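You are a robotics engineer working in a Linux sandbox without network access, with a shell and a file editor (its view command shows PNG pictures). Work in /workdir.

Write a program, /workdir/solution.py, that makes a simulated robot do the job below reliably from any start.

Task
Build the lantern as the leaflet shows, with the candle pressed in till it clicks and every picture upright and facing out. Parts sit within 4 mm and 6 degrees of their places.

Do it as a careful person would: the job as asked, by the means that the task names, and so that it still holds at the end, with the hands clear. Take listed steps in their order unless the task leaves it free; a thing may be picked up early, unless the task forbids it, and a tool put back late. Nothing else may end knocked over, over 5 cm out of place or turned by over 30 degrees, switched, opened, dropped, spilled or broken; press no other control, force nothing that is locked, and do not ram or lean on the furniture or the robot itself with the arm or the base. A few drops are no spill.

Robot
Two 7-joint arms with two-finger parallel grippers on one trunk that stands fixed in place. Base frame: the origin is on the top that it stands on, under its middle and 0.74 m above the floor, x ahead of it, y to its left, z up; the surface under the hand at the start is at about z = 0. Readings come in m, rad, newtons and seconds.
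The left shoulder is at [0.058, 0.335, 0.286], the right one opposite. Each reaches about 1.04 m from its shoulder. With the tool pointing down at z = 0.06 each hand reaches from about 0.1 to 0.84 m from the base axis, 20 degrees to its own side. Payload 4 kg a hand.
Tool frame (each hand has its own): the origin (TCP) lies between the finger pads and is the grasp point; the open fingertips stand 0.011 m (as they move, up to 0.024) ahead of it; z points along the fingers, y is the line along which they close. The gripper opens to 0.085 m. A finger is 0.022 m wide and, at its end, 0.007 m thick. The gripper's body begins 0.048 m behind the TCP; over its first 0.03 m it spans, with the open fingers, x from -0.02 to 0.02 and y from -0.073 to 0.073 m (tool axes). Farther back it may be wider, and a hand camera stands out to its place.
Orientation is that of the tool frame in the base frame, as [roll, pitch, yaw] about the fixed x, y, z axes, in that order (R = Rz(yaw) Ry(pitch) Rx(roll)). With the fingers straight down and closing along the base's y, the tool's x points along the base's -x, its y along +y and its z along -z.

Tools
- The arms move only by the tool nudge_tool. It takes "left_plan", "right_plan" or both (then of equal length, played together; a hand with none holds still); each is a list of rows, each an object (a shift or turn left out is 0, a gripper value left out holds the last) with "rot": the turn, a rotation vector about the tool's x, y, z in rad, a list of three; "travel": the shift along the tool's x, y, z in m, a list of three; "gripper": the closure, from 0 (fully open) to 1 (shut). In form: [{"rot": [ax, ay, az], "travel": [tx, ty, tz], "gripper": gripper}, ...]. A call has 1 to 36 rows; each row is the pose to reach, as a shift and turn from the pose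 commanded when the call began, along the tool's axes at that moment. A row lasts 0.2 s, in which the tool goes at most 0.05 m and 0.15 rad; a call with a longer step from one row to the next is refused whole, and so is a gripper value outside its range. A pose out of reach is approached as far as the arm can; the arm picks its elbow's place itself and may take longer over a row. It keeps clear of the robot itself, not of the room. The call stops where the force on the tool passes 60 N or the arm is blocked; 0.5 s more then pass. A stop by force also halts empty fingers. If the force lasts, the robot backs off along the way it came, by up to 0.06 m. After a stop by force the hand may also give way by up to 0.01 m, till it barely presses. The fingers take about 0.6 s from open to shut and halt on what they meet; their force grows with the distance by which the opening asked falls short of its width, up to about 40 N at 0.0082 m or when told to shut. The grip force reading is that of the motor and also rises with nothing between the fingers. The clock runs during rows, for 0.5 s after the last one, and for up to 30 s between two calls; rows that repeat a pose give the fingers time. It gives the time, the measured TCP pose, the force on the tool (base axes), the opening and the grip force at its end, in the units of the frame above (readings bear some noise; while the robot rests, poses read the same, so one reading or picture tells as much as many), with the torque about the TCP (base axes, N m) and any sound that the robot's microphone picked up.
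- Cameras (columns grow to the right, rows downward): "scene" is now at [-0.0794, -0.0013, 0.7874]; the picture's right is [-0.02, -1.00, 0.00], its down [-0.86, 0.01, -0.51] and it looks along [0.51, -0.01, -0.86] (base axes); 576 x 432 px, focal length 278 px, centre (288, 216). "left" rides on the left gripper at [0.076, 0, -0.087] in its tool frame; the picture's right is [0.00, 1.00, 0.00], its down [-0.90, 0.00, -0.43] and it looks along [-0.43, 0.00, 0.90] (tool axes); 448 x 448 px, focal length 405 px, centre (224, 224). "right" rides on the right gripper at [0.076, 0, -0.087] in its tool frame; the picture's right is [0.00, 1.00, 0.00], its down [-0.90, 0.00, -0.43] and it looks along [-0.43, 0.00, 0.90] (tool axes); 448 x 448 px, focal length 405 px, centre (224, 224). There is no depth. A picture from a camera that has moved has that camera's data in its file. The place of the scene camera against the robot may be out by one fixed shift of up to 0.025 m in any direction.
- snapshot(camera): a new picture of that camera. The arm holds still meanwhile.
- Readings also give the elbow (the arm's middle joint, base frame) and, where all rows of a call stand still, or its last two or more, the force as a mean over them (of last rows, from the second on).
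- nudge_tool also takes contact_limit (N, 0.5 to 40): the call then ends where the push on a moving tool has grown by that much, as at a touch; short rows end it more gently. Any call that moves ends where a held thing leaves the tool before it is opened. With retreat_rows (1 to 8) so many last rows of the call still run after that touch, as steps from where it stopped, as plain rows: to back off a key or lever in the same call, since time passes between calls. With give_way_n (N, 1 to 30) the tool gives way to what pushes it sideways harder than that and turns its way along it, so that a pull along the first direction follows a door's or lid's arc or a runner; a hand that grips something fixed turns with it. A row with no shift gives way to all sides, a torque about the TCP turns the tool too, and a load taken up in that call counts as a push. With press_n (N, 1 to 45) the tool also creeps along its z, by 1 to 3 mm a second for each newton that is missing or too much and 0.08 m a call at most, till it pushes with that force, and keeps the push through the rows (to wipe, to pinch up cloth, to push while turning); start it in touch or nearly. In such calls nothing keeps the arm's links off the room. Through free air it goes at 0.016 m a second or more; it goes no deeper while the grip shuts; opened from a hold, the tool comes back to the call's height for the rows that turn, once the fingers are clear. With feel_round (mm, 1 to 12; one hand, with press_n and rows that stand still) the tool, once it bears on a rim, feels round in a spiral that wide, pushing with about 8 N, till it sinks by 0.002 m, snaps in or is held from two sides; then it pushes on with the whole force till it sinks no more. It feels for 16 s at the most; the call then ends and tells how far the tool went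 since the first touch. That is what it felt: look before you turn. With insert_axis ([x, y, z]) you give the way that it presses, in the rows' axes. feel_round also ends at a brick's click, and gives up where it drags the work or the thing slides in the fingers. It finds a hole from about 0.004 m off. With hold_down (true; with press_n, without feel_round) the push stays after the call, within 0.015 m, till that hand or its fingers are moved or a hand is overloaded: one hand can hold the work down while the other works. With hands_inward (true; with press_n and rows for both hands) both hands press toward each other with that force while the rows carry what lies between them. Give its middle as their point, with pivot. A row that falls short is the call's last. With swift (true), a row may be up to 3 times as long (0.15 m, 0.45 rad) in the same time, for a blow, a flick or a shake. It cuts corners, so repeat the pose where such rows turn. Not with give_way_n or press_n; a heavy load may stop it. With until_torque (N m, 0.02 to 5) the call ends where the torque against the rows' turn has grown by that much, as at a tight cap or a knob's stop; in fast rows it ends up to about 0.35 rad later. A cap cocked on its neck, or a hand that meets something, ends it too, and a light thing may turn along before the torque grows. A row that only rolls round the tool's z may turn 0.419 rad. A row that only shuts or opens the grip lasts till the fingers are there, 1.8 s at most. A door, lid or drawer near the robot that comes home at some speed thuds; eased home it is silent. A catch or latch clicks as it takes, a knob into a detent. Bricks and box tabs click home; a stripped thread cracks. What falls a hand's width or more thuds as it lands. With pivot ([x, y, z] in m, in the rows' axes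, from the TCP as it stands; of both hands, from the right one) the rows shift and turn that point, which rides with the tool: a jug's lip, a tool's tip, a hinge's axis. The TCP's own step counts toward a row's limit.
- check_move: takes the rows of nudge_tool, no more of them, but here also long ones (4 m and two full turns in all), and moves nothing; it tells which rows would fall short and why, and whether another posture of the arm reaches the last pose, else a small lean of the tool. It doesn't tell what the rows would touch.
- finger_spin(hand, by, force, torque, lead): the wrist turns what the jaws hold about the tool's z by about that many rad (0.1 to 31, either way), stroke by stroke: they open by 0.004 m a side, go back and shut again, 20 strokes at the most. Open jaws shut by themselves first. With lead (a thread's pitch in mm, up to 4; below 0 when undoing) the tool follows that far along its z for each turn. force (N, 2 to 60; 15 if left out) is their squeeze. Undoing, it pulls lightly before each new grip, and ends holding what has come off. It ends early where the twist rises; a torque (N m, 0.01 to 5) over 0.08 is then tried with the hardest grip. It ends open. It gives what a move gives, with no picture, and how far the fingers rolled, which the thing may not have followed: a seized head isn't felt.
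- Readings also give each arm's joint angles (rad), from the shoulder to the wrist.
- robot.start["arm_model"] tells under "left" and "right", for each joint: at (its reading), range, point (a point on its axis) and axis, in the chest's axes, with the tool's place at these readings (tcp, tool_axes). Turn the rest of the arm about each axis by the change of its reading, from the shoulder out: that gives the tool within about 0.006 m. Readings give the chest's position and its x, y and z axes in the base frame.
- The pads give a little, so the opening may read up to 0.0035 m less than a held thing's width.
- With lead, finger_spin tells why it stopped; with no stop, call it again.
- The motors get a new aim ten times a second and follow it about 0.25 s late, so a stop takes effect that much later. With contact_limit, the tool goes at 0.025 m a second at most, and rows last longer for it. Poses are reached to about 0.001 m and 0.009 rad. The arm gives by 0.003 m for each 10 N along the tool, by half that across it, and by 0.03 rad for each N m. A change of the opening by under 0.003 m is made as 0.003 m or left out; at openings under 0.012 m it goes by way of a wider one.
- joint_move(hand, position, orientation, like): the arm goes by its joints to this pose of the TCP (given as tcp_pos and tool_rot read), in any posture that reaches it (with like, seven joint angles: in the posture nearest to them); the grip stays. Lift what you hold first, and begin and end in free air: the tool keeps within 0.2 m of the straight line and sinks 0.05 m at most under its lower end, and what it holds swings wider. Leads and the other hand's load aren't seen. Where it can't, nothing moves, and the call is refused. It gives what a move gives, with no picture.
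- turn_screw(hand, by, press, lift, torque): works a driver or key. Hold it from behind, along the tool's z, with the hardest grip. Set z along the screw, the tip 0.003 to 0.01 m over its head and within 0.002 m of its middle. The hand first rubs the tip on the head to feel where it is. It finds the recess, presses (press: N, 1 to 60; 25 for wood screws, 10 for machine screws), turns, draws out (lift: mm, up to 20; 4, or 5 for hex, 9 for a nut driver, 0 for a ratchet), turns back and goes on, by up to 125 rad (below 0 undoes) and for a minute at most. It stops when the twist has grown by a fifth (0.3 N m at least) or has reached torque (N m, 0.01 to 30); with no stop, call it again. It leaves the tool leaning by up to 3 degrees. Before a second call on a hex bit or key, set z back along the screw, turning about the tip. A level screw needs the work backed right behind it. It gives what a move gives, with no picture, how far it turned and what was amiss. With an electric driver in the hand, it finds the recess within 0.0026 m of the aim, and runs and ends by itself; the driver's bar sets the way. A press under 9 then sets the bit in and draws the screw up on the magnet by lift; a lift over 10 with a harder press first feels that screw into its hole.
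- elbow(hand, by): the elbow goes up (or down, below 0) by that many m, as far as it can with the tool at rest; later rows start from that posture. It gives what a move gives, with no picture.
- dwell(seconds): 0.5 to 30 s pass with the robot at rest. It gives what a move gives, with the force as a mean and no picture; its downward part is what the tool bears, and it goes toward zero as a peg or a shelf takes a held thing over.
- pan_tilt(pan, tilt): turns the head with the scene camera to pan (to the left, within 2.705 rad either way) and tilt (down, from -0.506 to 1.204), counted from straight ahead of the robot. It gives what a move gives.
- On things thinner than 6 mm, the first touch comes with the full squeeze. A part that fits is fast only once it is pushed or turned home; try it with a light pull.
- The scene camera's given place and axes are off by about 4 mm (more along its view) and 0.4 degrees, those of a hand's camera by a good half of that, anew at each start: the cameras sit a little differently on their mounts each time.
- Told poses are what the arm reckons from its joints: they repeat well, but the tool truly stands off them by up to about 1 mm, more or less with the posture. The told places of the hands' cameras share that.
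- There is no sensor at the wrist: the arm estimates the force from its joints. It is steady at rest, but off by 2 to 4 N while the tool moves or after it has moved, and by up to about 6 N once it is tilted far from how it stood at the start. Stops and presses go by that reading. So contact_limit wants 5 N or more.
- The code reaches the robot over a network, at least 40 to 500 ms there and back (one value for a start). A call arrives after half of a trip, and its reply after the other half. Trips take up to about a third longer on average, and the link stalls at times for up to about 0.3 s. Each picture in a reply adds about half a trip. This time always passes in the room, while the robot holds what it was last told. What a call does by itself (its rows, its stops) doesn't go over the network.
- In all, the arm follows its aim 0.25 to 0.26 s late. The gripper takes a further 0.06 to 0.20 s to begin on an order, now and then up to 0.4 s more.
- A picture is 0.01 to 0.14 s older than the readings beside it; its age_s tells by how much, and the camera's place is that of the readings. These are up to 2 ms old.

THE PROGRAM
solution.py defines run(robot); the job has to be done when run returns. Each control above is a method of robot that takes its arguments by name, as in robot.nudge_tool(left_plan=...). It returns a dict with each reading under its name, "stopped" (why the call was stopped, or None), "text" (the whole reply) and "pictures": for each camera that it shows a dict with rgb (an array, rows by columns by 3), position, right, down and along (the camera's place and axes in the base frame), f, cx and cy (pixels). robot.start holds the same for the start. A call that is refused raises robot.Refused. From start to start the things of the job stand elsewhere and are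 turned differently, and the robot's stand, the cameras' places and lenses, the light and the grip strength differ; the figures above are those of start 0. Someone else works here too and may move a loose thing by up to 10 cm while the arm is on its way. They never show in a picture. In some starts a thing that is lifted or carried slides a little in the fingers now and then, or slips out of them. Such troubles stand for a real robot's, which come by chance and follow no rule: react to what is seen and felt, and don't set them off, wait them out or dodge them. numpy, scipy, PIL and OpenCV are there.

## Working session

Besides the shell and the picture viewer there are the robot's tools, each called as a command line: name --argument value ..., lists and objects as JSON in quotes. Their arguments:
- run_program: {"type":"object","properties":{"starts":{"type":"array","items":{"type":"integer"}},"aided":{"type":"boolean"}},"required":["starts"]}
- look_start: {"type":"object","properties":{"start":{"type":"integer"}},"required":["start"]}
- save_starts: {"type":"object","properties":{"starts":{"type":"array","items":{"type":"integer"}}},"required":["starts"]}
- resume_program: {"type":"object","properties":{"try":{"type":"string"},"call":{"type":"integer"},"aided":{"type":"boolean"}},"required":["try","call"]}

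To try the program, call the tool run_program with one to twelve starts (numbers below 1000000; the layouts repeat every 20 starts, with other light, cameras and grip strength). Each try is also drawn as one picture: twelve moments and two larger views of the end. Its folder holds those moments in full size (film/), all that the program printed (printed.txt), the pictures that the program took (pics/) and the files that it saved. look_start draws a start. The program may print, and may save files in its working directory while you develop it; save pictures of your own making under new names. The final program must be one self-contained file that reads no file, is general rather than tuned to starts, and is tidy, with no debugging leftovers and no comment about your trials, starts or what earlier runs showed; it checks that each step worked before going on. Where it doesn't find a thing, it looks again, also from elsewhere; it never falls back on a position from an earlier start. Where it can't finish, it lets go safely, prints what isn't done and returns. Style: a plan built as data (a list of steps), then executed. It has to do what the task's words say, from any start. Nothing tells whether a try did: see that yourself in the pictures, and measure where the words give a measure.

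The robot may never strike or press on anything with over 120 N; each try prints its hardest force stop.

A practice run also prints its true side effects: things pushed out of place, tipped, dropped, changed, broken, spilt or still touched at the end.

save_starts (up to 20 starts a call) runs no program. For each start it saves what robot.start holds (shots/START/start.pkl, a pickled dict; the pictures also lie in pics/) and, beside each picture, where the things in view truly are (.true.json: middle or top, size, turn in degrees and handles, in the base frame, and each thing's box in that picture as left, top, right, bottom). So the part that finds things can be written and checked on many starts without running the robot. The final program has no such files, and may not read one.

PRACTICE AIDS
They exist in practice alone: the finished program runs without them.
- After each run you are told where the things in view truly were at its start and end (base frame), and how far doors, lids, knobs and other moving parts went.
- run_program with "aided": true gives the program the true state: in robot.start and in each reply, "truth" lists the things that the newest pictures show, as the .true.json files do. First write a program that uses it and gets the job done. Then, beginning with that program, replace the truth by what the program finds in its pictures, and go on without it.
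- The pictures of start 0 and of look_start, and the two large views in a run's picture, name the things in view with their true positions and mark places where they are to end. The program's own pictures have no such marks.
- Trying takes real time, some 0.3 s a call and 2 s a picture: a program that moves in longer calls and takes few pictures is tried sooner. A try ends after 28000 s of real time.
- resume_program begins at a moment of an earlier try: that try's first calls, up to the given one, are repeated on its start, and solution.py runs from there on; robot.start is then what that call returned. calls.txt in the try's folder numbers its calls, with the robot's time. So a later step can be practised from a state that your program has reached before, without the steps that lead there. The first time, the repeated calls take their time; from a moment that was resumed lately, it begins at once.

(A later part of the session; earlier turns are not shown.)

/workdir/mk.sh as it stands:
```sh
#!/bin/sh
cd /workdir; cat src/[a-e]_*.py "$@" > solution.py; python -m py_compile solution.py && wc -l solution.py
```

run_program --starts '[206,207,208,209,210,211]'

```text
start 206: the program ran to its end; ended at 602 s after 299 calls; force stops 0; side effects: none; picture: runs/047_start206/film.png
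truly, at the start (base frame, m): grooved post middle [0.275, 0.175, 0.062], turned -90.0 degrees; grooved post middle [0.275, 0.25, 0.062], turned -90.0 degrees; grooved post middle [0.395, 0.175, 0.062], turned -90.0 degrees; grooved post middle [0.395, 0.25, 0.062], turned -90.0 degrees; picture panel middle [0.267, -0.25, 0.052], turned -90.0 degrees; picture panel middle [0.267, -0.375, 0.052], turned -90.0 degrees; picture panel middle [0.397, -0.25, 0.052], turned -90.0 degrees; picture panel middle [0.397, -0.375, 0.052], turned -90.0 degrees; lantern roof middle [0.415, 0.07, 0.042], turned -90.0 degrees; electric candle middle [0.26, 0.05, 0.035], turned -90.0 degrees; lantern leaflet middle [0.627, -0.153, 0.133], turned -93.0 degrees; lantern base middle [0.335, -0.09, 0.025], turned -90.0 degrees; lantern kit board middle [0.345, -0.09, 0.013], turned -90.0 degrees
truly, at the end (base frame, m): grooved post middle [0.293, -0.132, 0.07], turned -90.0 degrees; grooved post middle [0.293, -0.048, 0.07], turned -180.0 degrees; picture panel middle [0.293, -0.089, 0.078], turned -90.0 degrees; lantern roof middle [0.335, -0.09, 0.15], turned -180.0 degrees
The lantern is built.

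start 207: the program ran to its end; ended at 561 s after 298 calls; force stops 0; side effects: none; picture: runs/047_start207/film.png
truly, at the start (base frame, m): grooved post middle [0.275, 0.175, 0.062], turned -90.0 degrees; grooved post middle [0.275, 0.25, 0.062], turned -90.0 degrees; grooved post middle [0.395, 0.175, 0.062], turned -90.0 degrees; grooved post middle [0.395, 0.25, 0.062], turned -90.0 degrees; picture panel middle [0.267, -0.25, 0.052], turned -90.0 degrees; picture panel middle [0.267, -0.375, 0.052], turned -90.0 degrees; picture panel middle [0.397, -0.25, 0.052], turned -90.0 degrees; picture panel middle [0.397, -0.375, 0.052], turned -90.0 degrees; lantern roof middle [0.415, 0.07, 0.042], turned -90.0 degrees; electric candle middle [0.26, 0.05, 0.035], turned -90.0 degrees; lantern leaflet middle [0.635, -0.18, 0.133], turned -90.0 degrees; lantern base middle [0.335, -0.09, 0.025], turned -90.0 degrees; lantern kit board middle [0.345, -0.09, 0.013], turned -90.0 degrees
truly, at the end (base frame, m): grooved post middle [0.293, -0.132, 0.07], turned -90.0 degrees; grooved post middle [0.293, -0.048, 0.07], turned -180.0 degrees; picture panel middle [0.293, -0.09, 0.078], turned -90.0 degrees; lantern roof middle [0.334, -0.089, 0.15], turned -180.0 degrees; lantern base middle [0.335, -0.09, 0.025], turned -90.0 degrees
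The lantern is built.

start 208: the program ran to its end; ended at 674 s after 300 calls; force stops 0; side effects: none; picture: runs/047_start208/film.png
truly, at the start (base frame, m): grooved post middle [0.225, 0.225, 0.062], turned -90.0 degrees; grooved post middle [0.225, 0.3, 0.062], turned -90.0 degrees; grooved post middle [0.345, 0.225, 0.062], turned -90.0 degrees; grooved post middle [0.345, 0.3, 0.062], turned -90.0 degrees; picture panel middle [0.216, -0.2, 0.052], turned -90.0 degrees; picture panel middle [0.217, -0.325, 0.052], turned -90.0 degrees; picture panel middle [0.346, -0.2, 0.052], turned -90.0 degrees; picture panel middle [0.347, -0.325, 0.052], turned -90.0 degrees; lantern roof middle [0.365, 0.12, 0.042], turned -90.0 degrees; electric candle middle [0.21, 0.1, 0.035], turned -90.0 degrees; lantern leaflet middle [0.56, -0.129, 0.133], turned -90.0 degrees; lantern base middle [0.285, -0.04, 0.025], turned -90.0 degrees; lantern kit board middle [0.295, -0.04, 0.013], turned -90.0 degrees
truly, at the end (base frame, m): grooved post middle [0.243, 0.002, 0.07], turned -180.0 degrees; grooved post middle [0.243, -0.082, 0.07], turned -90.0 degrees; picture panel middle [0.243, -0.04, 0.078], turned -90.0 degrees; lantern roof middle [0.285, -0.04, 0.15], turned -180.0 degrees; lantern base middle [0.285, -0.04, 0.025], turned -90.0 degrees; lantern kit board middle [0.295, -0.04, 0.013], turned -90.0 degrees
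The lantern is built.

start 209: the program ran to its end; ended at 563 s after 283 calls; force stops 0; side effects: none; picture: runs/047_start209/film.png
truly, at the start (base frame, m): grooved post middle [0.225, 0.225, 0.062], turned -90.0 degrees; grooved post middle [0.225, 0.3, 0.062], turned -90.0 degrees; grooved post middle [0.345, 0.225, 0.062], turned -90.0 degrees; grooved post middle [0.345, 0.3, 0.062], turned -90.0 degrees; picture panel middle [0.216, -0.2, 0.052], turned -90.0 degrees; picture panel middle [0.216, -0.325, 0.052], turned -90.0 degrees; picture panel middle [0.346, -0.2, 0.052], turned -90.0 degrees; picture panel middle [0.346, -0.325, 0.052], turned -90.0 degrees; lantern roof middle [0.365, 0.12, 0.042], turned -90.0 degrees; electric candle middle [0.21, 0.1, 0.035], turned -90.0 degrees; lantern leaflet middle [0.567, -0.147, 0.133], turned -91.0 degrees; lantern base middle [0.285, -0.04, 0.025], turned -90.0 degrees; lantern kit board middle [0.295, -0.04, 0.013], turned -90.0 degrees
truly, at the end (base frame, m): grooved post middle [0.243, -0.082, 0.07], turned -90.0 degrees; picture panel middle [0.243, -0.04, 0.078], turned -90.0 degrees; lantern roof middle [0.285, -0.04, 0.15], turned -180.0 degrees; lantern base middle [0.285, -0.04, 0.025], turned -90.0 degrees; lantern kit board middle [0.295, -0.04, 0.013], turned -90.0 degrees
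The lantern is built.

start 210: the program ran to its end; ended at 646 s after 304 calls; force stops 0; side effects: none; picture: runs/047_start210/film.png
truly, at the start (base frame, m): grooved post middle [0.275, 0.175, 0.062], turned -90.0 degrees; grooved post middle [0.275, 0.25, 0.062], turned -90.0 degrees; grooved post middle [0.395, 0.175, 0.062], turned -90.0 degrees; grooved post middle [0.395, 0.25, 0.062], turned -90.0 degrees; picture panel middle [0.267, -0.25, 0.052], turned -90.0 degrees; picture panel middle [0.267, -0.375, 0.052], turned -90.0 degrees; picture panel middle [0.397, -0.25, 0.052], turned -90.0 degrees; picture panel middle [0.397, -0.375, 0.052], turned -90.0 degrees; lantern roof middle [0.415, 0.07, 0.042], turned -90.0 degrees; electric candle middle [0.26, 0.05, 0.035], turned -90.0 degrees; lantern leaflet middle [0.625, -0.09, 0.133], turned -90.0 degrees; lantern base middle [0.335, -0.09, 0.025], turned -90.0 degrees; lantern kit board middle [0.345, -0.09, 0.013], turned -90.0 degrees
truly, at the end (base frame, m): grooved post middle [0.293, -0.048, 0.07], turned -180.0 degrees; grooved post middle [0.293, -0.132, 0.07], turned -90.0 degrees; picture panel middle [0.293, -0.09, 0.078], turned -90.0 degrees; lantern roof middle [0.336, -0.09, 0.15], turned -180.0 degrees
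The lantern is built.

start 211: the program ran to its end; ended at 590 s after 306 calls; force stops 0; side effects: none; picture: runs/047_start211/film.png
truly, at the start (base frame, m): grooved post middle [0.225, 0.225, 0.062], turned -90.0 degrees; grooved post middle [0.225, 0.3, 0.062], turned -90.0 degrees; grooved post middle [0.345, 0.225, 0.062], turned -90.0 degrees; grooved post middle [0.345, 0.3, 0.062], turned -90.0 degrees; picture panel middle [0.216, -0.2, 0.052], turned -90.0 degrees; picture panel middle [0.216, -0.325, 0.052], turned -90.0 degrees; picture panel middle [0.346, -0.2, 0.052], turned -90.0 degrees; picture panel middle [0.346, -0.325, 0.052], turned -90.0 degrees; lantern roof middle [0.365, 0.12, 0.042], turned -90.0 degrees; electric candle middle [0.21, 0.1, 0.035], turned -90.0 degrees; lantern leaflet middle [0.575, -0.04, 0.133], turned -90.0 degrees; lantern base middle [0.285, -0.04, 0.025], turned -90.0 degrees; lantern kit board middle [0.295, -0.04, 0.013], turned -90.0 degrees
truly, at the end (base frame, m): grooved post middle [0.243, 0.002, 0.07], turned 180.0 degrees; grooved post middle [0.243, -0.082, 0.07], turned -90.0 degrees; picture panel middle [0.243, -0.04, 0.078], turned -90.0 degrees; lantern roof middle [0.285, -0.041, 0.15], turned -180.0 degrees; lantern leaflet middle [0.575, -0.04, 0.133], turned -90.0 degrees; lantern base middle [0.285, -0.04, 0.025], turned -90.0 degrees; lantern kit board middle [0.295, -0.04, 0.013], turned -90.0 degrees
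The lantern is built.
```

```bash
cd /workdir; grep -h -E "LEANT|REACH|DISLODGED|NOFOLLOW|PRINT|PRESSED|PUT DOWN|REFUSED|SHORT|blocked|real|thud" runs/047_*/log.txt | cut -c1-220; cat dev/show2.py; for r in runs/047_*; do echo $r; grep -c . $r/log.txt; grep -E "snap" $r/log.txt | cut -c1-200; done
```

```text
 597.5 PRINT The lantern is built.
 601.7 real 587
 557.0 PRINT The lantern is built.
 560.7 real 581
 669.4 PRINT The lantern is built.
 674.1 real 637
 118.3     NOFOLLOW left look_from [ 0.96  0.16  0.65  1.58 -0.1   1.44 -0.31] to [ 0.1558 -0.2099 -0.      1.9036  0.      1.4479 -1.7265] True
 558.2 PRINT The lantern is built.
 562.6 real 569
 642.1 PRINT The lantern is built.
 646.3 real 624
 585.6 PRINT The lantern is built.
 589.5 real 608
import sys
exec(open('/workdir/dev/lib.py').read())
S = int(os.environ.get('S', 400)); over = int(os.environ.get('O', 0)); cols = int(os.environ.get('C', 4))
ims = []
for a in sys.argv[1:]:
    if 'start' in a: d = '/workdir/runs/' + a; continue
    v = load(d, a.zfill(3))
    things = [Thing(KINDS[k].shape, T) for k, T in v.reply.get('things', []) if k in KINDS] if over else []
    ims.append(draw(v, things, None, S, d[-10:] + ' ' + a + ' ' + v.cam + ' ' + v.reply['why']))
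sheet(ims, cols)
runs/047_start206
148
 184.6     nudge_tool stopped in row 12 (left hand): the force on the tool changed by as much as was asked; the commanded pose now l ['heard: snap']
runs/047_start207
146
 177.9     nudge_tool stopped in row 11 (left hand): the force on the tool changed by as much as was asked; the commanded pose now l ['heard: snap']
runs/047_start208
145
 198.0     nudge_tool stopped in row 12 (left hand): the force on the tool changed by as much as was asked; the commanded pose now l ['heard: snap']
runs/047_start209
141
 183.4     nudge_tool stopped in row 11 (left hand): the force on the tool changed by as much as was asked; the commanded pose now l ['heard: snap']
runs/047_start210
147
 213.3     nudge_tool stopped in row 12 (left hand): the force on the tool changed by as much as was asked; the commanded pose now l ['heard: snap']
runs/047_start211
143
 203.1     nudge_tool stopped in row 11 (left hand): the force on the tool changed by as much as was asked; the commanded pose now l ['heard: snap']
```

```bash
cd /workdir && cat dev/cfg.py dev/hook.py && sed -i 's/SEED *= *12/SEED = 13/' dev/cfg.py && cat dev/cfg.py && ./mk.sh dev/tail.py dev/cfg.py dev/hook.py
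```

```text
SEED = 12
STEPS = 10
DROPS = dict(candle=0.25, post=0.1, panel=0.4, roof=0.3)

# ======== dev only: forced drops ========
_rng = None
_carry = Builder.carry
def carry(self, arm, goal):
    global _rng
    if _rng is None: _rng = np.random.default_rng(int(self.link.robot.start['pictures']['scene']['rgb'].sum()) + SEED)
    part = arm.held; name = part.kind.name
    if sys._getframe(1).f_code.co_name == 'set_in' and not getattr(part, 'dropped', False) and _rng.random() < DROPS.get(name, 0):
        part.dropped = True; _S['drop'] = _rng.uniform(0.0, 1.05)
    return _carry(self, arm, goal)
Builder.carry = carry
_glide = Arm.glide
def glide(self, goal, step=0.03):
    if _S.get('drop') is not None and self.held and norm((goal - self.aim)[:2, 3]) > 0.02:
        poses = self.route(self.aim, goal, step); k = int(_S['drop'] * len(poses)); _S['drop'] = None
        poses = (poses + [poses[-1]] * 4)[:k + 2]
        rows = [{"travel": m[:3, 3].tolist(), "rot": rotvec(m).tolist()} for m in (inv(self.aim) @ T for T in poses)]
        rows[k]['gripper'] = float(1 - min((self.opening + 0.007) / 0.085, 1))
        self.link.call('nudge_tool', **{self.name + '_plan': rows[:36]}); self.aim = self.tool
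        self.link.call('dwell', seconds=0.5)
        self.set_opening(0.0)
        log('DROP', self.held.kind.name, 'row', k, 'at', mm(self.tool[:3, 3]), self.opening)
        self.check_hold()
    return _glide(self, goal, step)
Arm.glide = glide
ATTEMPTS = 12
_perform = Builder.perform
def perform(self, step):
    if PLAN.index(step) >= STEPS: raise Stuck('test ends')
    log('STEP', step.name); _S['tstep'] = time.time()
    _perform(self, step)
Builder.perform = perform
_call2 = Link.call
def call2(self, control, *a, **k):
    if time.time() - _S.get('tstep', _S['t0']) > 1700: raise TimeoutError('step too long')
    return _call2(self, control, *a, **k)
Link.call = call2
SEED = 13
STEPS = 10
DROPS = dict(candle=0.25, post=0.1, panel=0.4, roof=0.3)
1829 solution.py
```

run_program --starts '[168,169,170,171,172,173]' --aided true

```text
start 168: the program ran to its end; ended at 1006 s after 416 calls; force stops 0; side effects: none; picture: runs/048_start168/film.png
truly, at the start (base frame, m): grooved post middle [0.225, 0.225, 0.062], turned -90.0 degrees; grooved post middle [0.225, 0.3, 0.062], turned -90.0 degrees; grooved post middle [0.345, 0.225, 0.062], turned -90.0 degrees; grooved post middle [0.345, 0.3, 0.062], turned -90.0 degrees; picture panel middle [0.216, -0.2, 0.052], turned -90.0 degrees; picture panel middle [0.217, -0.325, 0.052], turned -90.0 degrees; picture panel middle [0.346, -0.2, 0.052], turned -90.0 degrees; picture panel middle [0.347, -0.325, 0.052], turned -90.0 degrees; lantern roof middle [0.365, 0.12, 0.042], turned -90.0 degrees; electric candle middle [0.21, 0.1, 0.035], turned -90.0 degrees; lantern leaflet middle [0.56, -0.129, 0.133], turned -90.0 degrees; lantern base middle [0.285, -0.04, 0.025], turned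 -90.0 degrees; lantern kit board middle [0.295, -0.04, 0.013], turned -90.0 degrees
truly, at the end (base frame, m): grooved post middle [0.243, 0.002, 0.07], turned -180.0 degrees; grooved post middle [0.243, -0.082, 0.07], turned -90.0 degrees; picture panel middle [0.243, -0.04, 0.078], turned -90.0 degrees; lantern roof middle [0.285, -0.039, 0.15], turned -180.0 degrees; lantern base middle [0.285, -0.04, 0.025], turned -90.0 degrees; lantern kit board middle [0.295, -0.04, 0.013], turned -90.0 degrees
back right post: the post slipped out of the left hand.
back panel: the panel slipped out of the right hand.
front panel: the panel slipped out of the left hand.
The lantern is built.

start 169: the program ran to its end; ended at 908 s after 403 calls; force stops 0; side effects: none; picture: runs/048_start169/film.png
truly, at the start (base frame, m): grooved post middle [0.225, 0.225, 0.062], turned -90.0 degrees; grooved post middle [0.225, 0.3, 0.062], turned -90.0 degrees; grooved post middle [0.345, 0.225, 0.062], turned -90.0 degrees; grooved post middle [0.345, 0.3, 0.062], turned -90.0 degrees; picture panel middle [0.216, -0.2, 0.052], turned -90.0 degrees; picture panel middle [0.217, -0.325, 0.052], turned -90.0 degrees; picture panel middle [0.346, -0.2, 0.052], turned -90.0 degrees; picture panel middle [0.347, -0.325, 0.052], turned -90.0 degrees; lantern roof middle [0.365, 0.12, 0.042], turned -90.0 degrees; electric candle middle [0.21, 0.1, 0.035], turned -90.0 degrees; lantern leaflet middle [0.567, -0.147, 0.133], turned -91.0 degrees; lantern base middle [0.285, -0.04, 0.025], turned -90.0 degrees; lantern kit board middle [0.295, -0.04, 0.013], turned -90.0 degrees
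truly, at the end (base frame, m): grooved post middle [0.243, -0.082, 0.07], turned -90.0 degrees; grooved post middle [0.243, 0.002, 0.07], turned -180.0 degrees; picture panel middle [0.243, -0.04, 0.078], turned -90.0 degrees; lantern roof middle [0.285, -0.04, 0.15], turned -180.0 degrees; lantern base middle [0.285, -0.04, 0.025], turned -90.0 degrees; lantern kit board middle [0.295, -0.04, 0.013], turned -90.0 degrees
back panel: the panel slipped out of the right hand.
front panel: the panel slipped out of the left hand.
The lantern is built.

start 170: the program ran to its end; ended at 583 s after 298 calls; force stops 0; side effects: none; picture: runs/048_start170/film.png
truly, at the start (base frame, m): grooved post middle [0.275, 0.175, 0.062], turned -90.0 degrees; grooved post middle [0.275, 0.25, 0.062], turned -90.0 degrees; grooved post middle [0.395, 0.175, 0.062], turned -90.0 degrees; grooved post middle [0.395, 0.25, 0.062], turned -90.0 degrees; picture panel middle [0.267, -0.25, 0.052], turned -90.0 degrees; picture panel middle [0.267, -0.375, 0.052], turned -90.0 degrees; picture panel middle [0.397, -0.25, 0.052], turned -90.0 degrees; picture panel middle [0.397, -0.375, 0.052], turned -90.0 degrees; lantern roof middle [0.415, 0.07, 0.042], turned -90.0 degrees; electric candle middle [0.26, 0.05, 0.035], turned -90.0 degrees; lantern leaflet middle [0.625, -0.09, 0.133], turned -90.0 degrees; lantern base middle [0.335, -0.09, 0.025], turned -90.0 degrees; lantern kit board middle [0.345, -0.09, 0.013], turned -90.0 degrees
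truly, at the end (base frame, m): grooved post middle [0.293, -0.048, 0.07], turned -179.0 degrees; grooved post middle [0.293, -0.132, 0.07], turned -90.0 degrees; picture panel middle [0.293, -0.09, 0.078], turned -90.0 degrees; lantern roof middle [0.335, -0.09, 0.15], turned 180.0 degrees; lantern base middle [0.335, -0.09, 0.025], turned -90.0 degrees
The lantern is built.

start 171: the program ran to its end; ended at 1729 s after 659 calls; force stops 0; side effects: none; picture: runs/048_start171/film.png
truly, at the start (base frame, m): grooved post middle [0.225, 0.225, 0.062], turned -90.0 degrees; grooved post middle [0.225, 0.3, 0.062], turned -90.0 degrees; grooved post middle [0.345, 0.225, 0.062], turned -90.0 degrees; grooved post middle [0.345, 0.3, 0.062], turned -90.0 degrees; picture panel middle [0.216, -0.2, 0.052], turned -90.0 degrees; picture panel middle [0.216, -0.325, 0.052], turned -90.0 degrees; picture panel middle [0.346, -0.2, 0.052], turned -90.0 degrees; picture panel middle [0.346, -0.325, 0.052], turned -90.0 degrees; lantern roof middle [0.365, 0.12, 0.042], turned -90.0 degrees; electric candle middle [0.21, 0.1, 0.035], turned -90.0 degrees; lantern leaflet middle [0.575, -0.04, 0.133], turned -90.0 degrees; lantern base middle [0.285, -0.04, 0.025], turned -90.0 degrees; lantern kit board middle [0.295, -0.04, 0.013], turned -90.0 degrees
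truly, at the end (base frame, m): grooved post middle [0.242, -0.08, 0.07], turned -90.0 degrees; picture panel middle [0.242, -0.039, 0.078], turned -91.0 degrees; lantern roof middle [0.285, -0.039, 0.15], turned 180.0 degrees; lantern leaflet middle [0.575, -0.04, 0.133], turned -90.0 degrees; lantern base middle [0.284, -0.039, 0.025], turned -90.0 degrees; lantern kit board middle [0.295, -0.04, 0.013], turned -90.0 degrees
back panel: the panel slipped out of the right hand.
left panel: the panel slipped out of the left hand.
left panel: no hand could get at the panel.
front panel: the panel slipped out of the left hand.
front panel: no hand could get at the panel.
front panel: no hand could get at the panel.
front panel: no hand could get at the panel.
front panel: it does not sit as it should.
The lantern is built.

start 172: the program ran to its end; ended at 1802 s after 645 calls; force stops 0; side effects: none; picture: runs/048_start172/film.png
truly, at the start (base frame, m): grooved post middle [0.275, 0.175, 0.062], turned -90.0 degrees; grooved post middle [0.275, 0.25, 0.062], turned -90.0 degrees; grooved post middle [0.395, 0.175, 0.062], turned -90.0 degrees; grooved post middle [0.395, 0.25, 0.062], turned -90.0 degrees; picture panel middle [0.267, -0.25, 0.052], turned -90.0 degrees; picture panel middle [0.267, -0.375, 0.052], turned -90.0 degrees; picture panel middle [0.397, -0.25, 0.052], turned -90.0 degrees; picture panel middle [0.397, -0.375, 0.052], turned -90.0 degrees; lantern roof middle [0.415, 0.07, 0.042], turned -90.0 degrees; electric candle middle [0.26, 0.05, 0.035], turned -90.0 degrees; lantern leaflet middle [0.625, -0.09, 0.133], turned -90.0 degrees; lantern base middle [0.335, -0.09, 0.025], turned -90.0 degrees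; lantern kit board middle [0.345, -0.09, 0.013], turned -90.0 degrees
truly, at the end (base frame, m): grooved post middle [0.293, -0.132, 0.07], turned -90.0 degrees; grooved post middle [0.293, -0.048, 0.07], turned 180.0 degrees; picture panel middle [0.293, -0.091, 0.078], turned -90.0 degrees; lantern roof middle [0.335, -0.091, 0.15], turned 180.0 degrees; lantern base middle [0.335, -0.09, 0.025], turned -90.0 degrees
candle: the candle slipped out of the left hand.
candle: no hand could get at the candle.
candle: no hand could get at the candle.
back panel: the panel slipped out of the right hand.
left panel: the panel slipped out of the right hand.
left panel: no hand could get at the panel.
left panel: no hand could get at the panel.
right panel: the panel slipped out of the right hand.
The lantern is built.

start 173: the program ran to its end; ended at 2310 s after 751 calls; force stops 0; side effects: none; picture: runs/048_start173/film.png
truly, at the start (base frame, m): grooved post middle [0.225, 0.225, 0.062], turned -90.0 degrees; grooved post middle [0.225, 0.3, 0.062], turned -90.0 degrees; grooved post middle [0.345, 0.225, 0.062], turned -90.0 degrees; grooved post middle [0.345, 0.3, 0.062], turned -90.0 degrees; picture panel middle [0.216, -0.2, 0.052], turned -90.0 degrees; picture panel middle [0.217, -0.325, 0.052], turned -90.0 degrees; picture panel middle [0.346, -0.2, 0.052], turned -90.0 degrees; picture panel middle [0.347, -0.325, 0.052], turned -90.0 degrees; lantern roof middle [0.365, 0.12, 0.042], turned -90.0 degrees; electric candle middle [0.21, 0.1, 0.035], turned -90.0 degrees; lantern leaflet middle [0.575, -0.04, 0.133], turned -90.0 degrees; lantern base middle [0.285, -0.04, 0.025], turned -90.0 degrees; lantern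 kit board middle [0.295, -0.04, 0.013], turned -90.0 degrees
truly, at the end (base frame, m): grooved post middle [0.242, -0.084, 0.07], turned -90.0 degrees; grooved post middle [0.242, 0.001, 0.07], turned -180.0 degrees; grooved post middle [0.326, -0.083, 0.07], turned 90.0 degrees; picture panel middle [0.242, -0.041, 0.078], turned -90.0 degrees; picture panel middle [0.285, -0.083, 0.078], turned 0.0 degrees; lantern roof middle [0.3, -0.01, 0.154], turned -164.0 degrees; lantern base middle [0.284, -0.041, 0.025], turned -90.0 degrees; lantern leaflet middle [0.575, -0.04, 0.133], turned -90.0 degrees; lantern kit board middle [0.295, -0.04, 0.013], turned -90.0 degrees
candle: the candle slipped out of the left hand.
left panel: the panel slipped out of the left hand.
right panel: the panel slipped out of the right hand.
roof: the roof slipped out of the left hand.
roof: the roof is nowhere in sight.
roof: no hand could get at the roof.
roof: the roof is nowhere in sight.
roof: the roof is nowhere in sight.
                          ^^^^^^^^^^^^^^^^^^^^^^^^^^^^^^^^^^^
TimeoutError: step too long
```

```bash
cd /workdir; grep -E "LEANT|REACH|REFUSED|SHORT|blocked" runs/048_*/log.txt | cut -c1-220; sed -n '/STEP roof/,$p' runs/048_start173/log.txt | grep -v DRIFT | cut -c1-240
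```

```text
runs/048_start171/log.txt: 435.5     REFUSED joint_move was refused: it found no way there; nothing moved [0.4, -0.05, 0.32]
runs/048_start171/log.txt: 435.5     REFUSED joint_move was refused: it found no way there; nothing moved [0.4, -0.05, 0.32]
runs/048_start172/log.txt:1370.9     REFUSED joint_move was refused: it found no way there; nothing moved [0.38, 0.04933021173797021, 0.32]
runs/048_start172/log.txt:1370.9     REFUSED joint_move was refused: it found no way there; nothing moved [0.38, 0.04933021173797021, 0.32]
 907.5 STEP roof
 922.5 take roof left 096 0.73 head -3.14 lean 0.0 glean 0.0 w 0.0216 24.7 [365.2 121.3   8.5] r[0.004 0.001 1.573] | true-est [-0.3 -1.2 -0. ] tilt 0 yaw -90.0
 926.1    grasp 097 0.86 foot [-0.1 -0.9 65.3] d [-0.4 -0.9  0.1] [ 2.6 -1.3  1.3] | true-est [-0.  -1.2 -0.5] tilt 0 yaw -90.0
 933.0 DROP roof row 10 at [289.6 -27.9 217.4] 0.0
 933.0 PRINT roof: the roof slipped out of the left hand.
 953.1    base 101 [0.66] [0.1 0.4] 0.0057 | true-est [-0.2 -0.8  0. ] tilt 0 yaw -90.0
 953.1 seat roof 101 [0.1, 0.12, 0.13] None | true-est [  9.7  17.8 -31.6] tilt 7 yaw -164.0
 953.1    base 101 [0.66] [ 0. -0.] 0.0056 | true-est [-0.2 -0.8  0. ] tilt 0 yaw -90.0
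 953.1 seat roof 101 [0.11, 0.12, 0.13] None | true-est [  9.7  17.8 -31.6] tilt 7 yaw -164.0
 977.8    base 104 [0.31] [0. 0.] 0.0056 | true-est [-0.2 -0.8  0. ] tilt 0 yaw -90.0
1014.3    base 107 [0.32] [0. 0.] 0.0056 | true-est [-0.2 -0.8  0. ] tilt 0 yaw -90.0
1052.5    base 110 [0.71] [-0.4 -2.7] -0.0023 | true-est [0.2 1.9 0. ] tilt 0 yaw -90.0
1083.2    polish 113 3 0.19 [-0.7  3.3 -8.2] r[ 0.043 -0.151 -0.04 ]
1121.7    base 116 [0.46] [0. 0.] -0.0023 
1151.4    polish 119 3 0.09 [ -2.1  -0.2 -16.9] r[ 0.022 -0.053  0.04 ]
1179.3    polish 122 3 0.22 [ 0.9 -5.7  4.2] r[-0.182 -0.016 -0.021]
1208.8    base 125 [0.32] [0. 0.] -0.0023 | true-est [0.2 1.9 0. ] tilt 0 yaw -90.0
1237.9    polish 128 3 0.23 [-2.   0.4 -6.4] r[ 0.025  0.076 -0.012]
1276.5    base 131 [0.0] [0. 0.] -0.0023 | true-est [0.2 1.9 0. ] tilt 0 yaw -90.0
1310.2    base 134 [0.0] [0. 0.] -0.0023 
1310.2 PRINT roof: the roof is nowhere in sight.
1341.5    base 138 [0.67] [0.3 3. ] 0.0065 | true-est [-0.1 -1.1  0. ] tilt 0 yaw -90.0
1341.5 seat roof 138 [0.11, 0.13, 0.13] None | true-est [  9.7  17.8 -31.6] tilt 7 yaw -164.0
1341.5    base 138 [0.66] [0. 0.] 0.0066 | true-est [-0.1 -1.1  0. ] tilt 0 yaw -90.0
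1341.5 seat roof 138 [0.11, 0.13, 0.13] None | true-est [  9.7  17.8 -31.6] tilt 7 yaw -164.0
1366.0    base 141 [0.31] [0. 0.] 0.0066 | true-est [-0.1 -1.1  0. ] tilt 0 yaw -90.0
1402.6    base 144 [0.31] [0. 0.] 0.0066 | true-est [-0.1 -1.1  0. ] tilt 0 yaw -90.0
1441.9    base 147 [0.7] [-0.3 -3. ] -0.003 | true-est [0.2 1.9 0. ] tilt 0 yaw -90.0
1456.9    polish 148 1 0.89 [-2.8  0.4  7.7] r[-0.045  0.193  0.003]
1456.9    polish 148 1 0.26 [-1.2  2.4  1.5] r[ 0.046 -0.013  0.07 ]
1456.9 found roof 148 0.89 [ 118.4 -295.7   55. ] r[-0.142  2.416 -0.18 ] mid [ 140.5 -298.7   30. ] up [ 0.66 -0.09 -0.75] x [-0.75 -0.15 -0.64] True | true-est [159.5 288.7 124. ] tilt 7 yaw -164.0 119
1521.8 DISLODGED [(array([ 140.5, -298.7,   30. ]), array([ 47.4, -36.8,   0. ]))] [(array([ 138.1, -246.5,  260.1]), np.float64(0.6), np.float64(0.91))] 321
1521.8 PRINT roof: no hand could get at the roof.
1539.1    base 151 [0.68] [ 1.  -0.4] -0.0025 | true-est [-0.8  2.3  0. ] tilt 0 yaw -90.0
1579.8    base 154 [0.32] [0. 0.] -0.0025 | true-est [-0.8  2.3  0. ] tilt 0 yaw -90.0
1618.8    base 157 [0.7] [-0.6  0.4] -0.0057 | true-est [-0.2  1.8  0. ] tilt 0 yaw -90.0
1657.8    polish 158 1 0.78 [ 3.1  2.8 14.8] r[ 0.002  0.078 -0.018]
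1657.8    polish 158 1 0.33 [-4.4  1.5 -0.5] r[-0.021 -0.023  0.041]
1683.0    base 161 [0.46] [0. 0.] -0.0057 
1711.1    polish 164 3 0.29 [-0.1 -0.5  5. ] r[ 0.134 -0.037  0.104]
1741.0    base 167 [0.32] [0. 0.] -0.0057 | true-est [-0.2  1.8  0. ] tilt 0 yaw -90.0
1771.4    polish 170 3 0.26 [-1.1 -6.  -0.6] r[0.004 0.02  0.013]
1804.5    polish 173 3 0.3 [ 0.5 -7.4 -1.5] r[-0.005 -0.031  0.013]
1804.5    polish 173 3 0.5 [0. 0. 0.] r[-0.  0. -0.]
1846.9    base 176 [0.0] [0. 0.] -0.0057 | true-est [-0.2  1.8  0. ] tilt 0 yaw -90.0
1882.4    base 179 [0.0] [0. 0.] -0.0057 
1882.4 PRINT roof: the roof is nowhere in sight.
1916.5    base 182 [0.71] [ 0.3 -0.3] -0.0036 | true-est [-0.5  2.1  0. ] tilt 0 yaw -90.0
1955.1    base 185 [0.31] [0. 0.] -0.0036 | true-est [-0.5  2.1  0. ] tilt 0 yaw -90.0
1995.3    base 188 [0.73] [-0.4  0.4] -0.0019 | true-est [-0.1  1.7  0. ] tilt 0 yaw -90.0
1995.3    polish 188 0 0.0 [4. 0. 0.] r[ 0. -0.  0.]
2033.4    base 191 [0.45] [0. 0.] -0.0019 
2061.5    base 194 [0.31] [0. 0.] -0.0019 | true-est [-0.1  1.7  0. ] tilt 0 yaw -90.0
2091.6    polish 197 3 0.51 [-1.8  4.9 -7.1] r[ 0.01   0.117 -0.01 ]
2130.2    polish 200 3 0.28 [-0.6 -5.1  2. ] r[ 0.003  0.033 -0.005]
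2163.4    base 203 [0.0] [0. 0.] -0.0019 | true-est [-0.1  1.7  0. ] tilt 0 yaw -90.0
2181.3    polish 206 3 0.4 [12.9 -2.4 12.8] r[-0.05   0.066 -0.077]
2208.8    polish 209 3 0.29 [-19.  -14.3  16.5] r[-0.046 -0.028 -0.271]
2239.8    base 212 [0.0] [0. 0.] -0.0019 
2239.8 PRINT roof: the roof is nowhere in sight.
2272.4    base 215 [0.72] [-0. -0.] 0.0018 | true-est [-0.1  1.7  0. ] tilt 0 yaw -90.0
2309.5    base 218 [0.3] [0. 0.] 0.0018 | true-est [-0.1  1.7  0. ] tilt 0 yaw -90.0
2309.5 ^^^^^^^^^^^^^^^^^^^^^^^^^^^^^^^
TimeoutError: step too long

2309.5 real 2621
```

View /workdir/runs/048_start173/film.png

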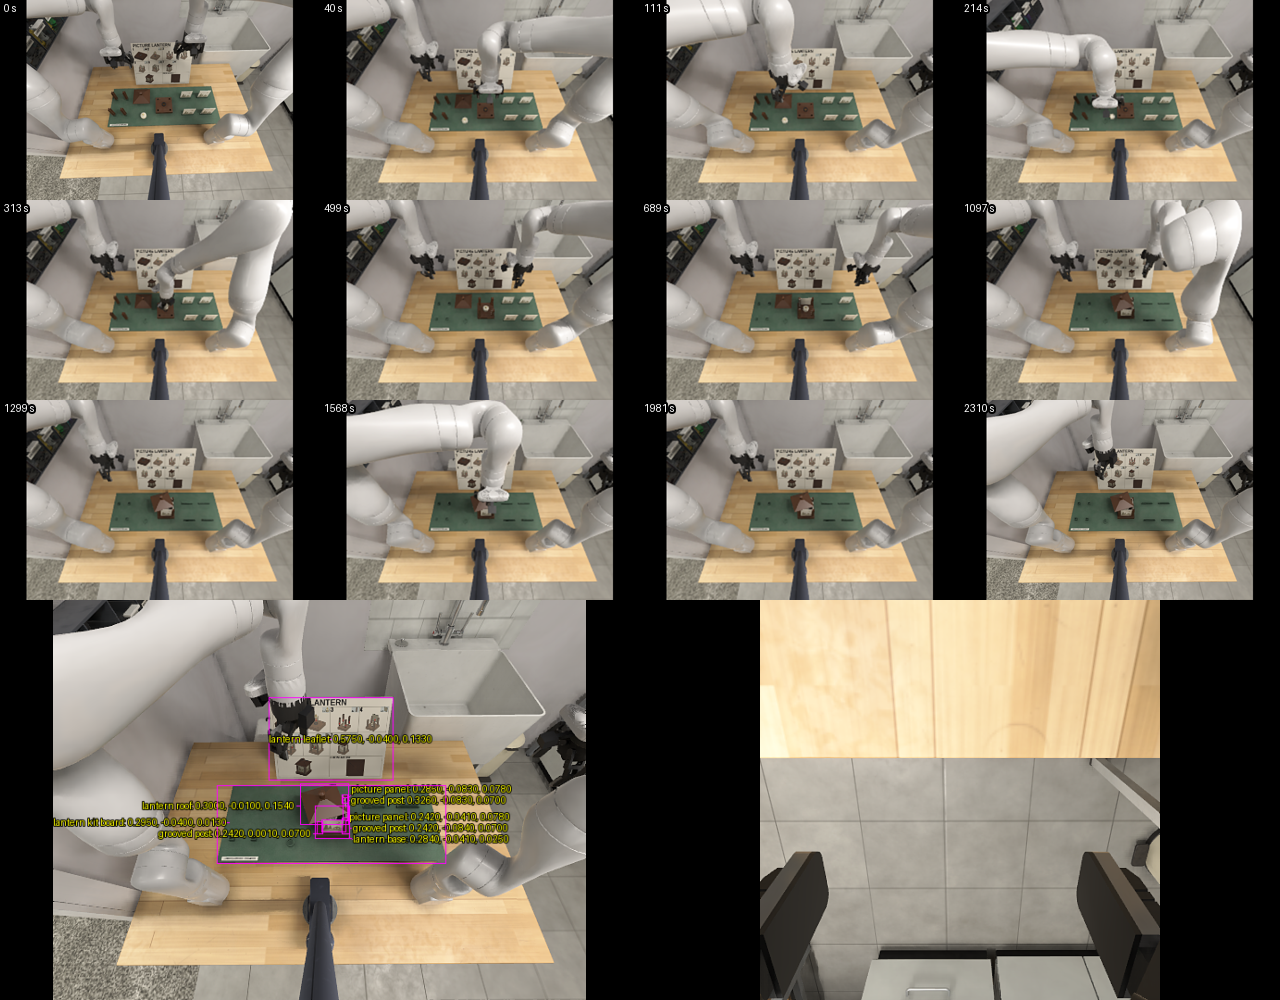

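```bash
cd /workdir && cat src/c_vision.py
```

```text
# ---------------------------------------------------------------- seeing

class View:
    """One picture. With an arm, it takes that arm's camera correction and is partly hidden by its fingers."""

    def __init__(self, picture, arm=None):
        axes = np.array([picture[k] for k in ("right", "down", "along")]).T
        self.told = shift(*picture["position"]) @ turn(*rotvec(axes))
        self.arm = arm
        self.fingers = [fingers(arm.tool, arm.opening)] if arm else []
        self.f, self.centre = picture["f"], np.array([picture["cx"], picture["cy"]]) - 0.5
        rgb = cv2.GaussianBlur(np.asarray(picture["rgb"], np.float32), (0, 0), 0.8)
        self.size = np.array(rgb.shape[1::-1])
        self.contrast = rgb @ np.float32([[0.3, 1.5, 0], [0.4, -1.5, 0.7], [0.3, 0, -0.7]])
        log = np.log(rgb + 8)
        tone = np.array([log[..., 0] - log[..., 1], log[..., 2] - log[..., 1], log.mean(2)])
        board = tone[0] < np.percentile(tone[0], 2) + 0.12
        red, blue, self.light = tone - np.median(tone[:, board], axis=1)[:, None, None]
        green = red < 0.1
        brown = ~green & (self.light < np.minimum(4 * red - 1.35, 0.35))
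        glare = (red > 0.25) & (blue > -0.05) & (self.light < 0.45)
        self.colours = dict(green=green, brown=brown | glare, white=~green & ~brown & (red - blue < 0.28))

    @property
    def camera(self):
        return self.told @ self.arm.mount if self.arm else self.told

    def pixels(self, seen):
        """The pixels of points given in the camera's frame."""
        return self.f * seen[..., :2] / np.maximum(seen[..., 2:], 1e-3) + self.centre

    def project(self, points):
        return self.pixels(apply(inv(self.camera), points))

    def ground(self, pixels, height):
        """Where the sight lines through the pixels meet a level plane."""
        rays = np.c_[(pixels - self.centre) / self.f, np.ones(len(pixels))] @ self.camera[:3, :3].T
        return self.camera[:3, 3] + rays * (height - self.camera[2, 3]) / rays[:, 2:]

    def read(self, image, points):
        """The values of an image at the points' pixels; outside it, those of its rim."""
        at = np.clip(self.project(points) + 0.5, 0, self.size - 1).astype(int)
        return image[at[..., 1], at[..., 0]]

    def cover(self, things):
        """The pixels that the things may take up."""
        mask = np.zeros(self.light.shape, np.uint8)
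        for thing in things:
            for corners in thing.shape.corners:
                seen = apply(inv(self.camera) @ thing.pose, corners)
                if seen[:, 2].max() > 0.01:
                    outline = self.pixels(seen[seen[:, 2] > 0.01]).clip(-4000, 4000)
                    cv2.fillConvexPoly(mask, cv2.convexHull(np.int32(outline.round())), 1)
        return cv2.dilate(mask, np.ones((7, 7), np.uint8)) > 0

    def stray_edges(self, things):
        """The pixels close to edges that the things do not account for."""
        contrast = cv2.morphologyEx(self.light, cv2.MORPH_GRADIENT, np.ones((5, 5), np.uint8))
        known = np.zeros(self.light.shape, np.uint8)
        columns, rows = np.int32(self.project(self.samples(things, [])[0]).round()).T
        known[rows, columns] = 1
        return (contrast > 0.25) & (cv2.dilate(known, np.ones((9, 9), np.uint8)) == 0)

    def evidence(self, colour, others):
        """1 where something new has that colour, -1 where nothing has, 0 where that can't be told."""
        alike = [thing for thing in others if thing.colour == colour]
        image = np.where(self.colours[colour], 1.0, np.where(self.cover(others), 0.0, -1.0))
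        image[self.cover(alike)] = 0
        smooth = [thing for thing in alike if thing.shape in (BASE, ROOF)]
        if smooth:
            image[self.cover(smooth) & self.stray_edges(others) & self.colours[colour]] = 1
        image[self.cover(self.fingers + [thing for thing in alike if thing not in smooth])] = 0
        image = cv2.GaussianBlur(np.float32(image), (0, 0), 1.0)
        image[[0, -1]] = image[:, [0, -1]] = 0
        return image

    def free(self, points, others):
        """Which points lie in the picture and behind none of the others."""
        at = self.project(points)
        free = (at > 4).all(1) & (at < self.size - 5).all(1)
        for other in self.fingers + list(others):
            local = inv(other.pose)
            free[free] = ~other.shape.hides(apply(local, self.camera[:3, 3]), apply(local, points[free]))
        return free

    def samples(self, things, others):
        """The points and runs of the things' edges that this picture should show."""
        points, runs = [], []
        for thing in things:
            shape = thing.shape
            sight = (inv(thing.pose) @ self.camera)[:3, 3] - shape.points
            outline = (sight * shape.left).sum(1) * (sight * shape.right).sum(1) < 0
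            points.append(apply(thing.pose, shape.points[outline]))
            runs.append(shape.runs[outline] @ thing.pose[:3, :3].T)
        points, runs = np.vstack(points), np.vstack(runs)
        free = self.free(points, [*things, *others])
        return points[free], runs[free]

    def match(self, points, runs, M, reach):
        """Find the picture's edge beside each sample; M takes the samples into the camera's frame."""
        at = self.pixels(apply(M, points))
        run = self.pixels(apply(M, points + runs)) - at
        length = norm(run) + 1e-9
        across = run[:, ::-1] * [1, -1] / length[:, None]
        steps = np.arange(-reach - 1, reach + 1.1, 0.5)
        tracks = [np.float32((at + s * run)[:, None] + steps[:, None] * across[:, None]) for s in (-0.3, 0.0, 0.3)]
        profile = np.mean([cv2.remap(self.contrast, track, None, cv2.INTER_CUBIC, borderMode=cv2.BORDER_REPLICATE)
                           for track in tracks], axis=0)
        slope = norm(profile[:, 2:] - profile[:, :-2])
        before, here, after, steps = slope[:, :-2], slope[:, 1:-1], slope[:, 2:], steps[2:-2]
        merit = np.sqrt(here) * ((here >= before) & (here > after)) * np.exp(-(steps / reach) ** 2)
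        best = np.arange(len(at)), merit.argmax(1)
        before, here, after = before[best], here[best], after[best]
        offset = steps[best[1]] + 0.25 * (after - before) / np.maximum(2 * here - before - after, 1e-6)
        length = np.minimum(length, 4.0) / 4
        weight = (merit[best] > 0) * np.clip((here - 2) / 6, 0, 1) * length
        return at + np.clip(offset, -reach, reach)[:, None] * across, across, weight, length


def adjust(things, views, others, to_camera, spread, reaches):
    """Find the numbers x, expected within spread, that lay the things' edges on those of the pictures.

    to_camera(x, view) takes the things into that camera's frame. Also gives the share of edges found.
    """
    spread = np.array(spread, float)
    x = np.zeros(len(spread))
    used = [(view, *view.samples(things, others)) for view in views]
    used = [entry for entry in used if len(entry[1]) >= 20]
    if not used:
        return x, 0.0
    for reach in reaches:
        found = [view.match(points, runs, to_camera(x * spread, view), reach) for view, points, runs in used]
        target, across, weight, length = map(np.concatenate, zip(*found))

        def miss(x):
            at = [view.pixels(apply(to_camera(x * spread, view), points)) for view, points, _ in used]
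            return ((np.vstack(at) - target) * across).sum(1)

        error = miss(x)
        slopes = np.stack([miss(x + 0.01 * unit) - error for unit in np.eye(len(x))], 1) / 0.01
        step = np.zeros(len(x))
        for scale in np.geomspace(reach / 2, 0.5 + reach / 10, 6):
            trust = weight / (1 + ((error + slopes @ step) / scale) ** 2)
            step = -np.linalg.solve(slopes.T * trust @ slopes + np.eye(len(x)), slopes.T @ (trust * error) + x)
        x += step
    return x * spread, float(weight @ np.exp(-miss(x) ** 2) / length.sum())


def fit(things, views, others, frame, spread, reaches=(5, 3, 2, 2)):
    """The move that lays the things, as one body, on the pictures, and the share of their edges found.

    spread holds the doubt in shift along and turn about the axes of frame.
    """
    back = inv(frame)
    x, share = adjust(things, views, others, lambda x, view: inv(view.camera) @ frame @ twist(x) @ back,
                      spread, reaches)
    return frame @ twist(x) @ back, share


def grid(centre, radius, depth=0.0):
    """Points 5 mm apart round a centre, that far to the sides and that far up and down."""
    axes = [np.arange(-half, half + MM, 0.005) for half in (radius, radius, depth)]
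    return centre + np.stack(np.meshgrid(*axes), -1).reshape(-1, 3)


@lru_cache(maxsize=None)
def probes(shape):
    """Points just inside a shape's surface, and points just outside it."""
    rng = np.random.default_rng(0)
    points = rng.uniform(shape.skin.min(0) - 7 * MM, shape.skin.max(0) + 7 * MM, (20000, 3))
    distance = shape.distance(points)
    return points[(distance < 0) & (distance > -4 * MM)][:100], points[(distance > 3 * MM) & (distance < 7 * MM)][:100]


def search(kind, views, others, spots, standing):
    """Likely poses of a part with its middle near one of the spots, best first, by its colour in the pictures."""
    rng = np.random.default_rng(0)
    shape = kind.shape
    maps = [(view, view.evidence(kind.colour, others)) for view in views]

    def merit(R, t):
        inside, outside = (points @ R.as_matrix().transpose(0, 2, 1) + t[:, None]
                           for points in np.subtract(probes(shape), shape.middle))
        total = sum(view.read(image, inside).mean(1) - 0.5 * view.read(image, outside).clip(0).mean(1)
                    for view, image in maps)
        return total - len(maps) * np.maximum(0, -inside[..., 2].min(1)) / 0.01

    if standing:
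        spots = spots * [1, 1, 0] + [0, 0, BOARD_TOP + shape.middle[2]]
    votes = np.array([view.read(cv2.dilate(image, np.ones((5, 5))), spots) for view, image in maps])
    spots = spots[(votes.min(0) > -0.5) & ((votes > 0.5).sum(0) >= min(2, len(maps)))]
    if not len(spots):
        return []
    count = min(40000, 60 * len(spots))
    t = spots[rng.integers(len(spots), size=count)]
    R = Rotation.from_rotvec(rng.uniform(-PI, PI, (count, 1)) * [0, 0, 1])
    if not standing:
        tips = np.where(rng.random((count, 1)) < 0.5, rng.choice(QUARTERS, (count, 1)), rng.uniform(0, PI, (count, 1)))
        spins = np.where(rng.random((count, 1)) < 0.6, 0.0, rng.uniform(-PI, PI, (count, 1)))
        R = R * Rotation.from_rotvec(tips * [0, 1, 0]) * Rotation.from_rotvec(spins * [0, 0, 1])
    scores = np.concatenate([merit(R[i:i + 2000], t[i:i + 2000]) for i in range(0, count, 2000)])
    chosen = []
    for i in np.argsort(-scores)[:5000]:
        if len(chosen) < 60 and (norm(t[chosen] - t[i]) < 0.03).sum() < (3 if standing else 12):
            chosen.append(i)
    R, t, scores = R[chosen], t[chosen], scores[chosen]
    free = np.array([[1, 1, 0], [0, 0, 1]]) if standing else np.ones((2, 3))
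    for size in np.geomspace(0.006, 0.0004, 150):
        moves = rng.normal(0, size, (2, len(t), 3)) * free[:, None] * (rng.random((2, len(t), 3)) < 0.5)
        R2, t2 = Rotation.from_rotvec(moves[1] * 30) * R, t + moves[0]
        scores2 = merit(R2, t2)
        better = scores2 > scores
        R = Rotation.from_quat(np.where(better[:, None], R2.as_quat(), R.as_quat()))
        t, scores = np.where(better[:, None], t2, t), np.maximum(scores, scores2)
    return [shift(*t[i]) @ turn(*R[int(i)].as_rotvec()) @ shift(*-shape.middle)
            for i in np.argsort(-scores) if scores[i] > 0.15]


def shows_holes(pose, view):
    """Whether a view shows the four dark post holes of a base at that pose."""
    holes = np.array([[x, y, 26] for x in (-HOLE, HOLE) for y in (-HOLE, HOLE)]) * MM
    dark = view.read(cv2.erode(view.light, np.ones((7, 7))), apply(pose, holes))
    return np.median(view.read(view.light, apply(pose, holes * [0.65, 0.65, 1])) - dark) > 0.6


def motif_score(pose, view, others):
    """How well a view shows the motif, upright, on the x face of a panel at that pose: up to 1."""
    eye = (inv(pose) @ view.camera)[:3, 3] - PANEL.middle
    y, z = np.mgrid[-31:32:2, 15:80:2].reshape(2, -1)
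    points = apply(pose, np.c_[np.full(len(y), 1.5), y, z] * MM)
    free = view.free(points, others)
    if eye[0] < 0.15 * norm(eye) or free.mean() < 0.4:
        return 0.0
    y, z = y[free], z[free]
    shading = np.linalg.qr(np.c_[y ** 0, y, z, z * z, z ** 3])[0]
    inks = [MOTIF[z + dz, y + dy + 40] for dy in (-2, 0, 2) for dz in (-3, 0, 3)]
    seen, *inks = (v - shading @ (shading.T @ v) for v in (-view.read(view.light, points[free]), *inks))
    return max(seen @ ink / norm(ink) for ink in inks) / np.hypot(norm(seen), 0.02 * np.sqrt(len(y)))


def read_picture(pose, views, others, least=0.52):
    """A panel's pose with its picture upright on its x face, or None if the picture isn't seen."""
    ways = [pose @ flip @ turn(z=a) for flip in (np.eye(4), shift(z=0.088) @ turn(x=PI)) for a in (0, PI)]
    scores = [max((motif_score(way, view, others) for view in views), default=0.0) for way in ways]
    return ways[np.argmax(scores)] if max(scores) > least else None
```

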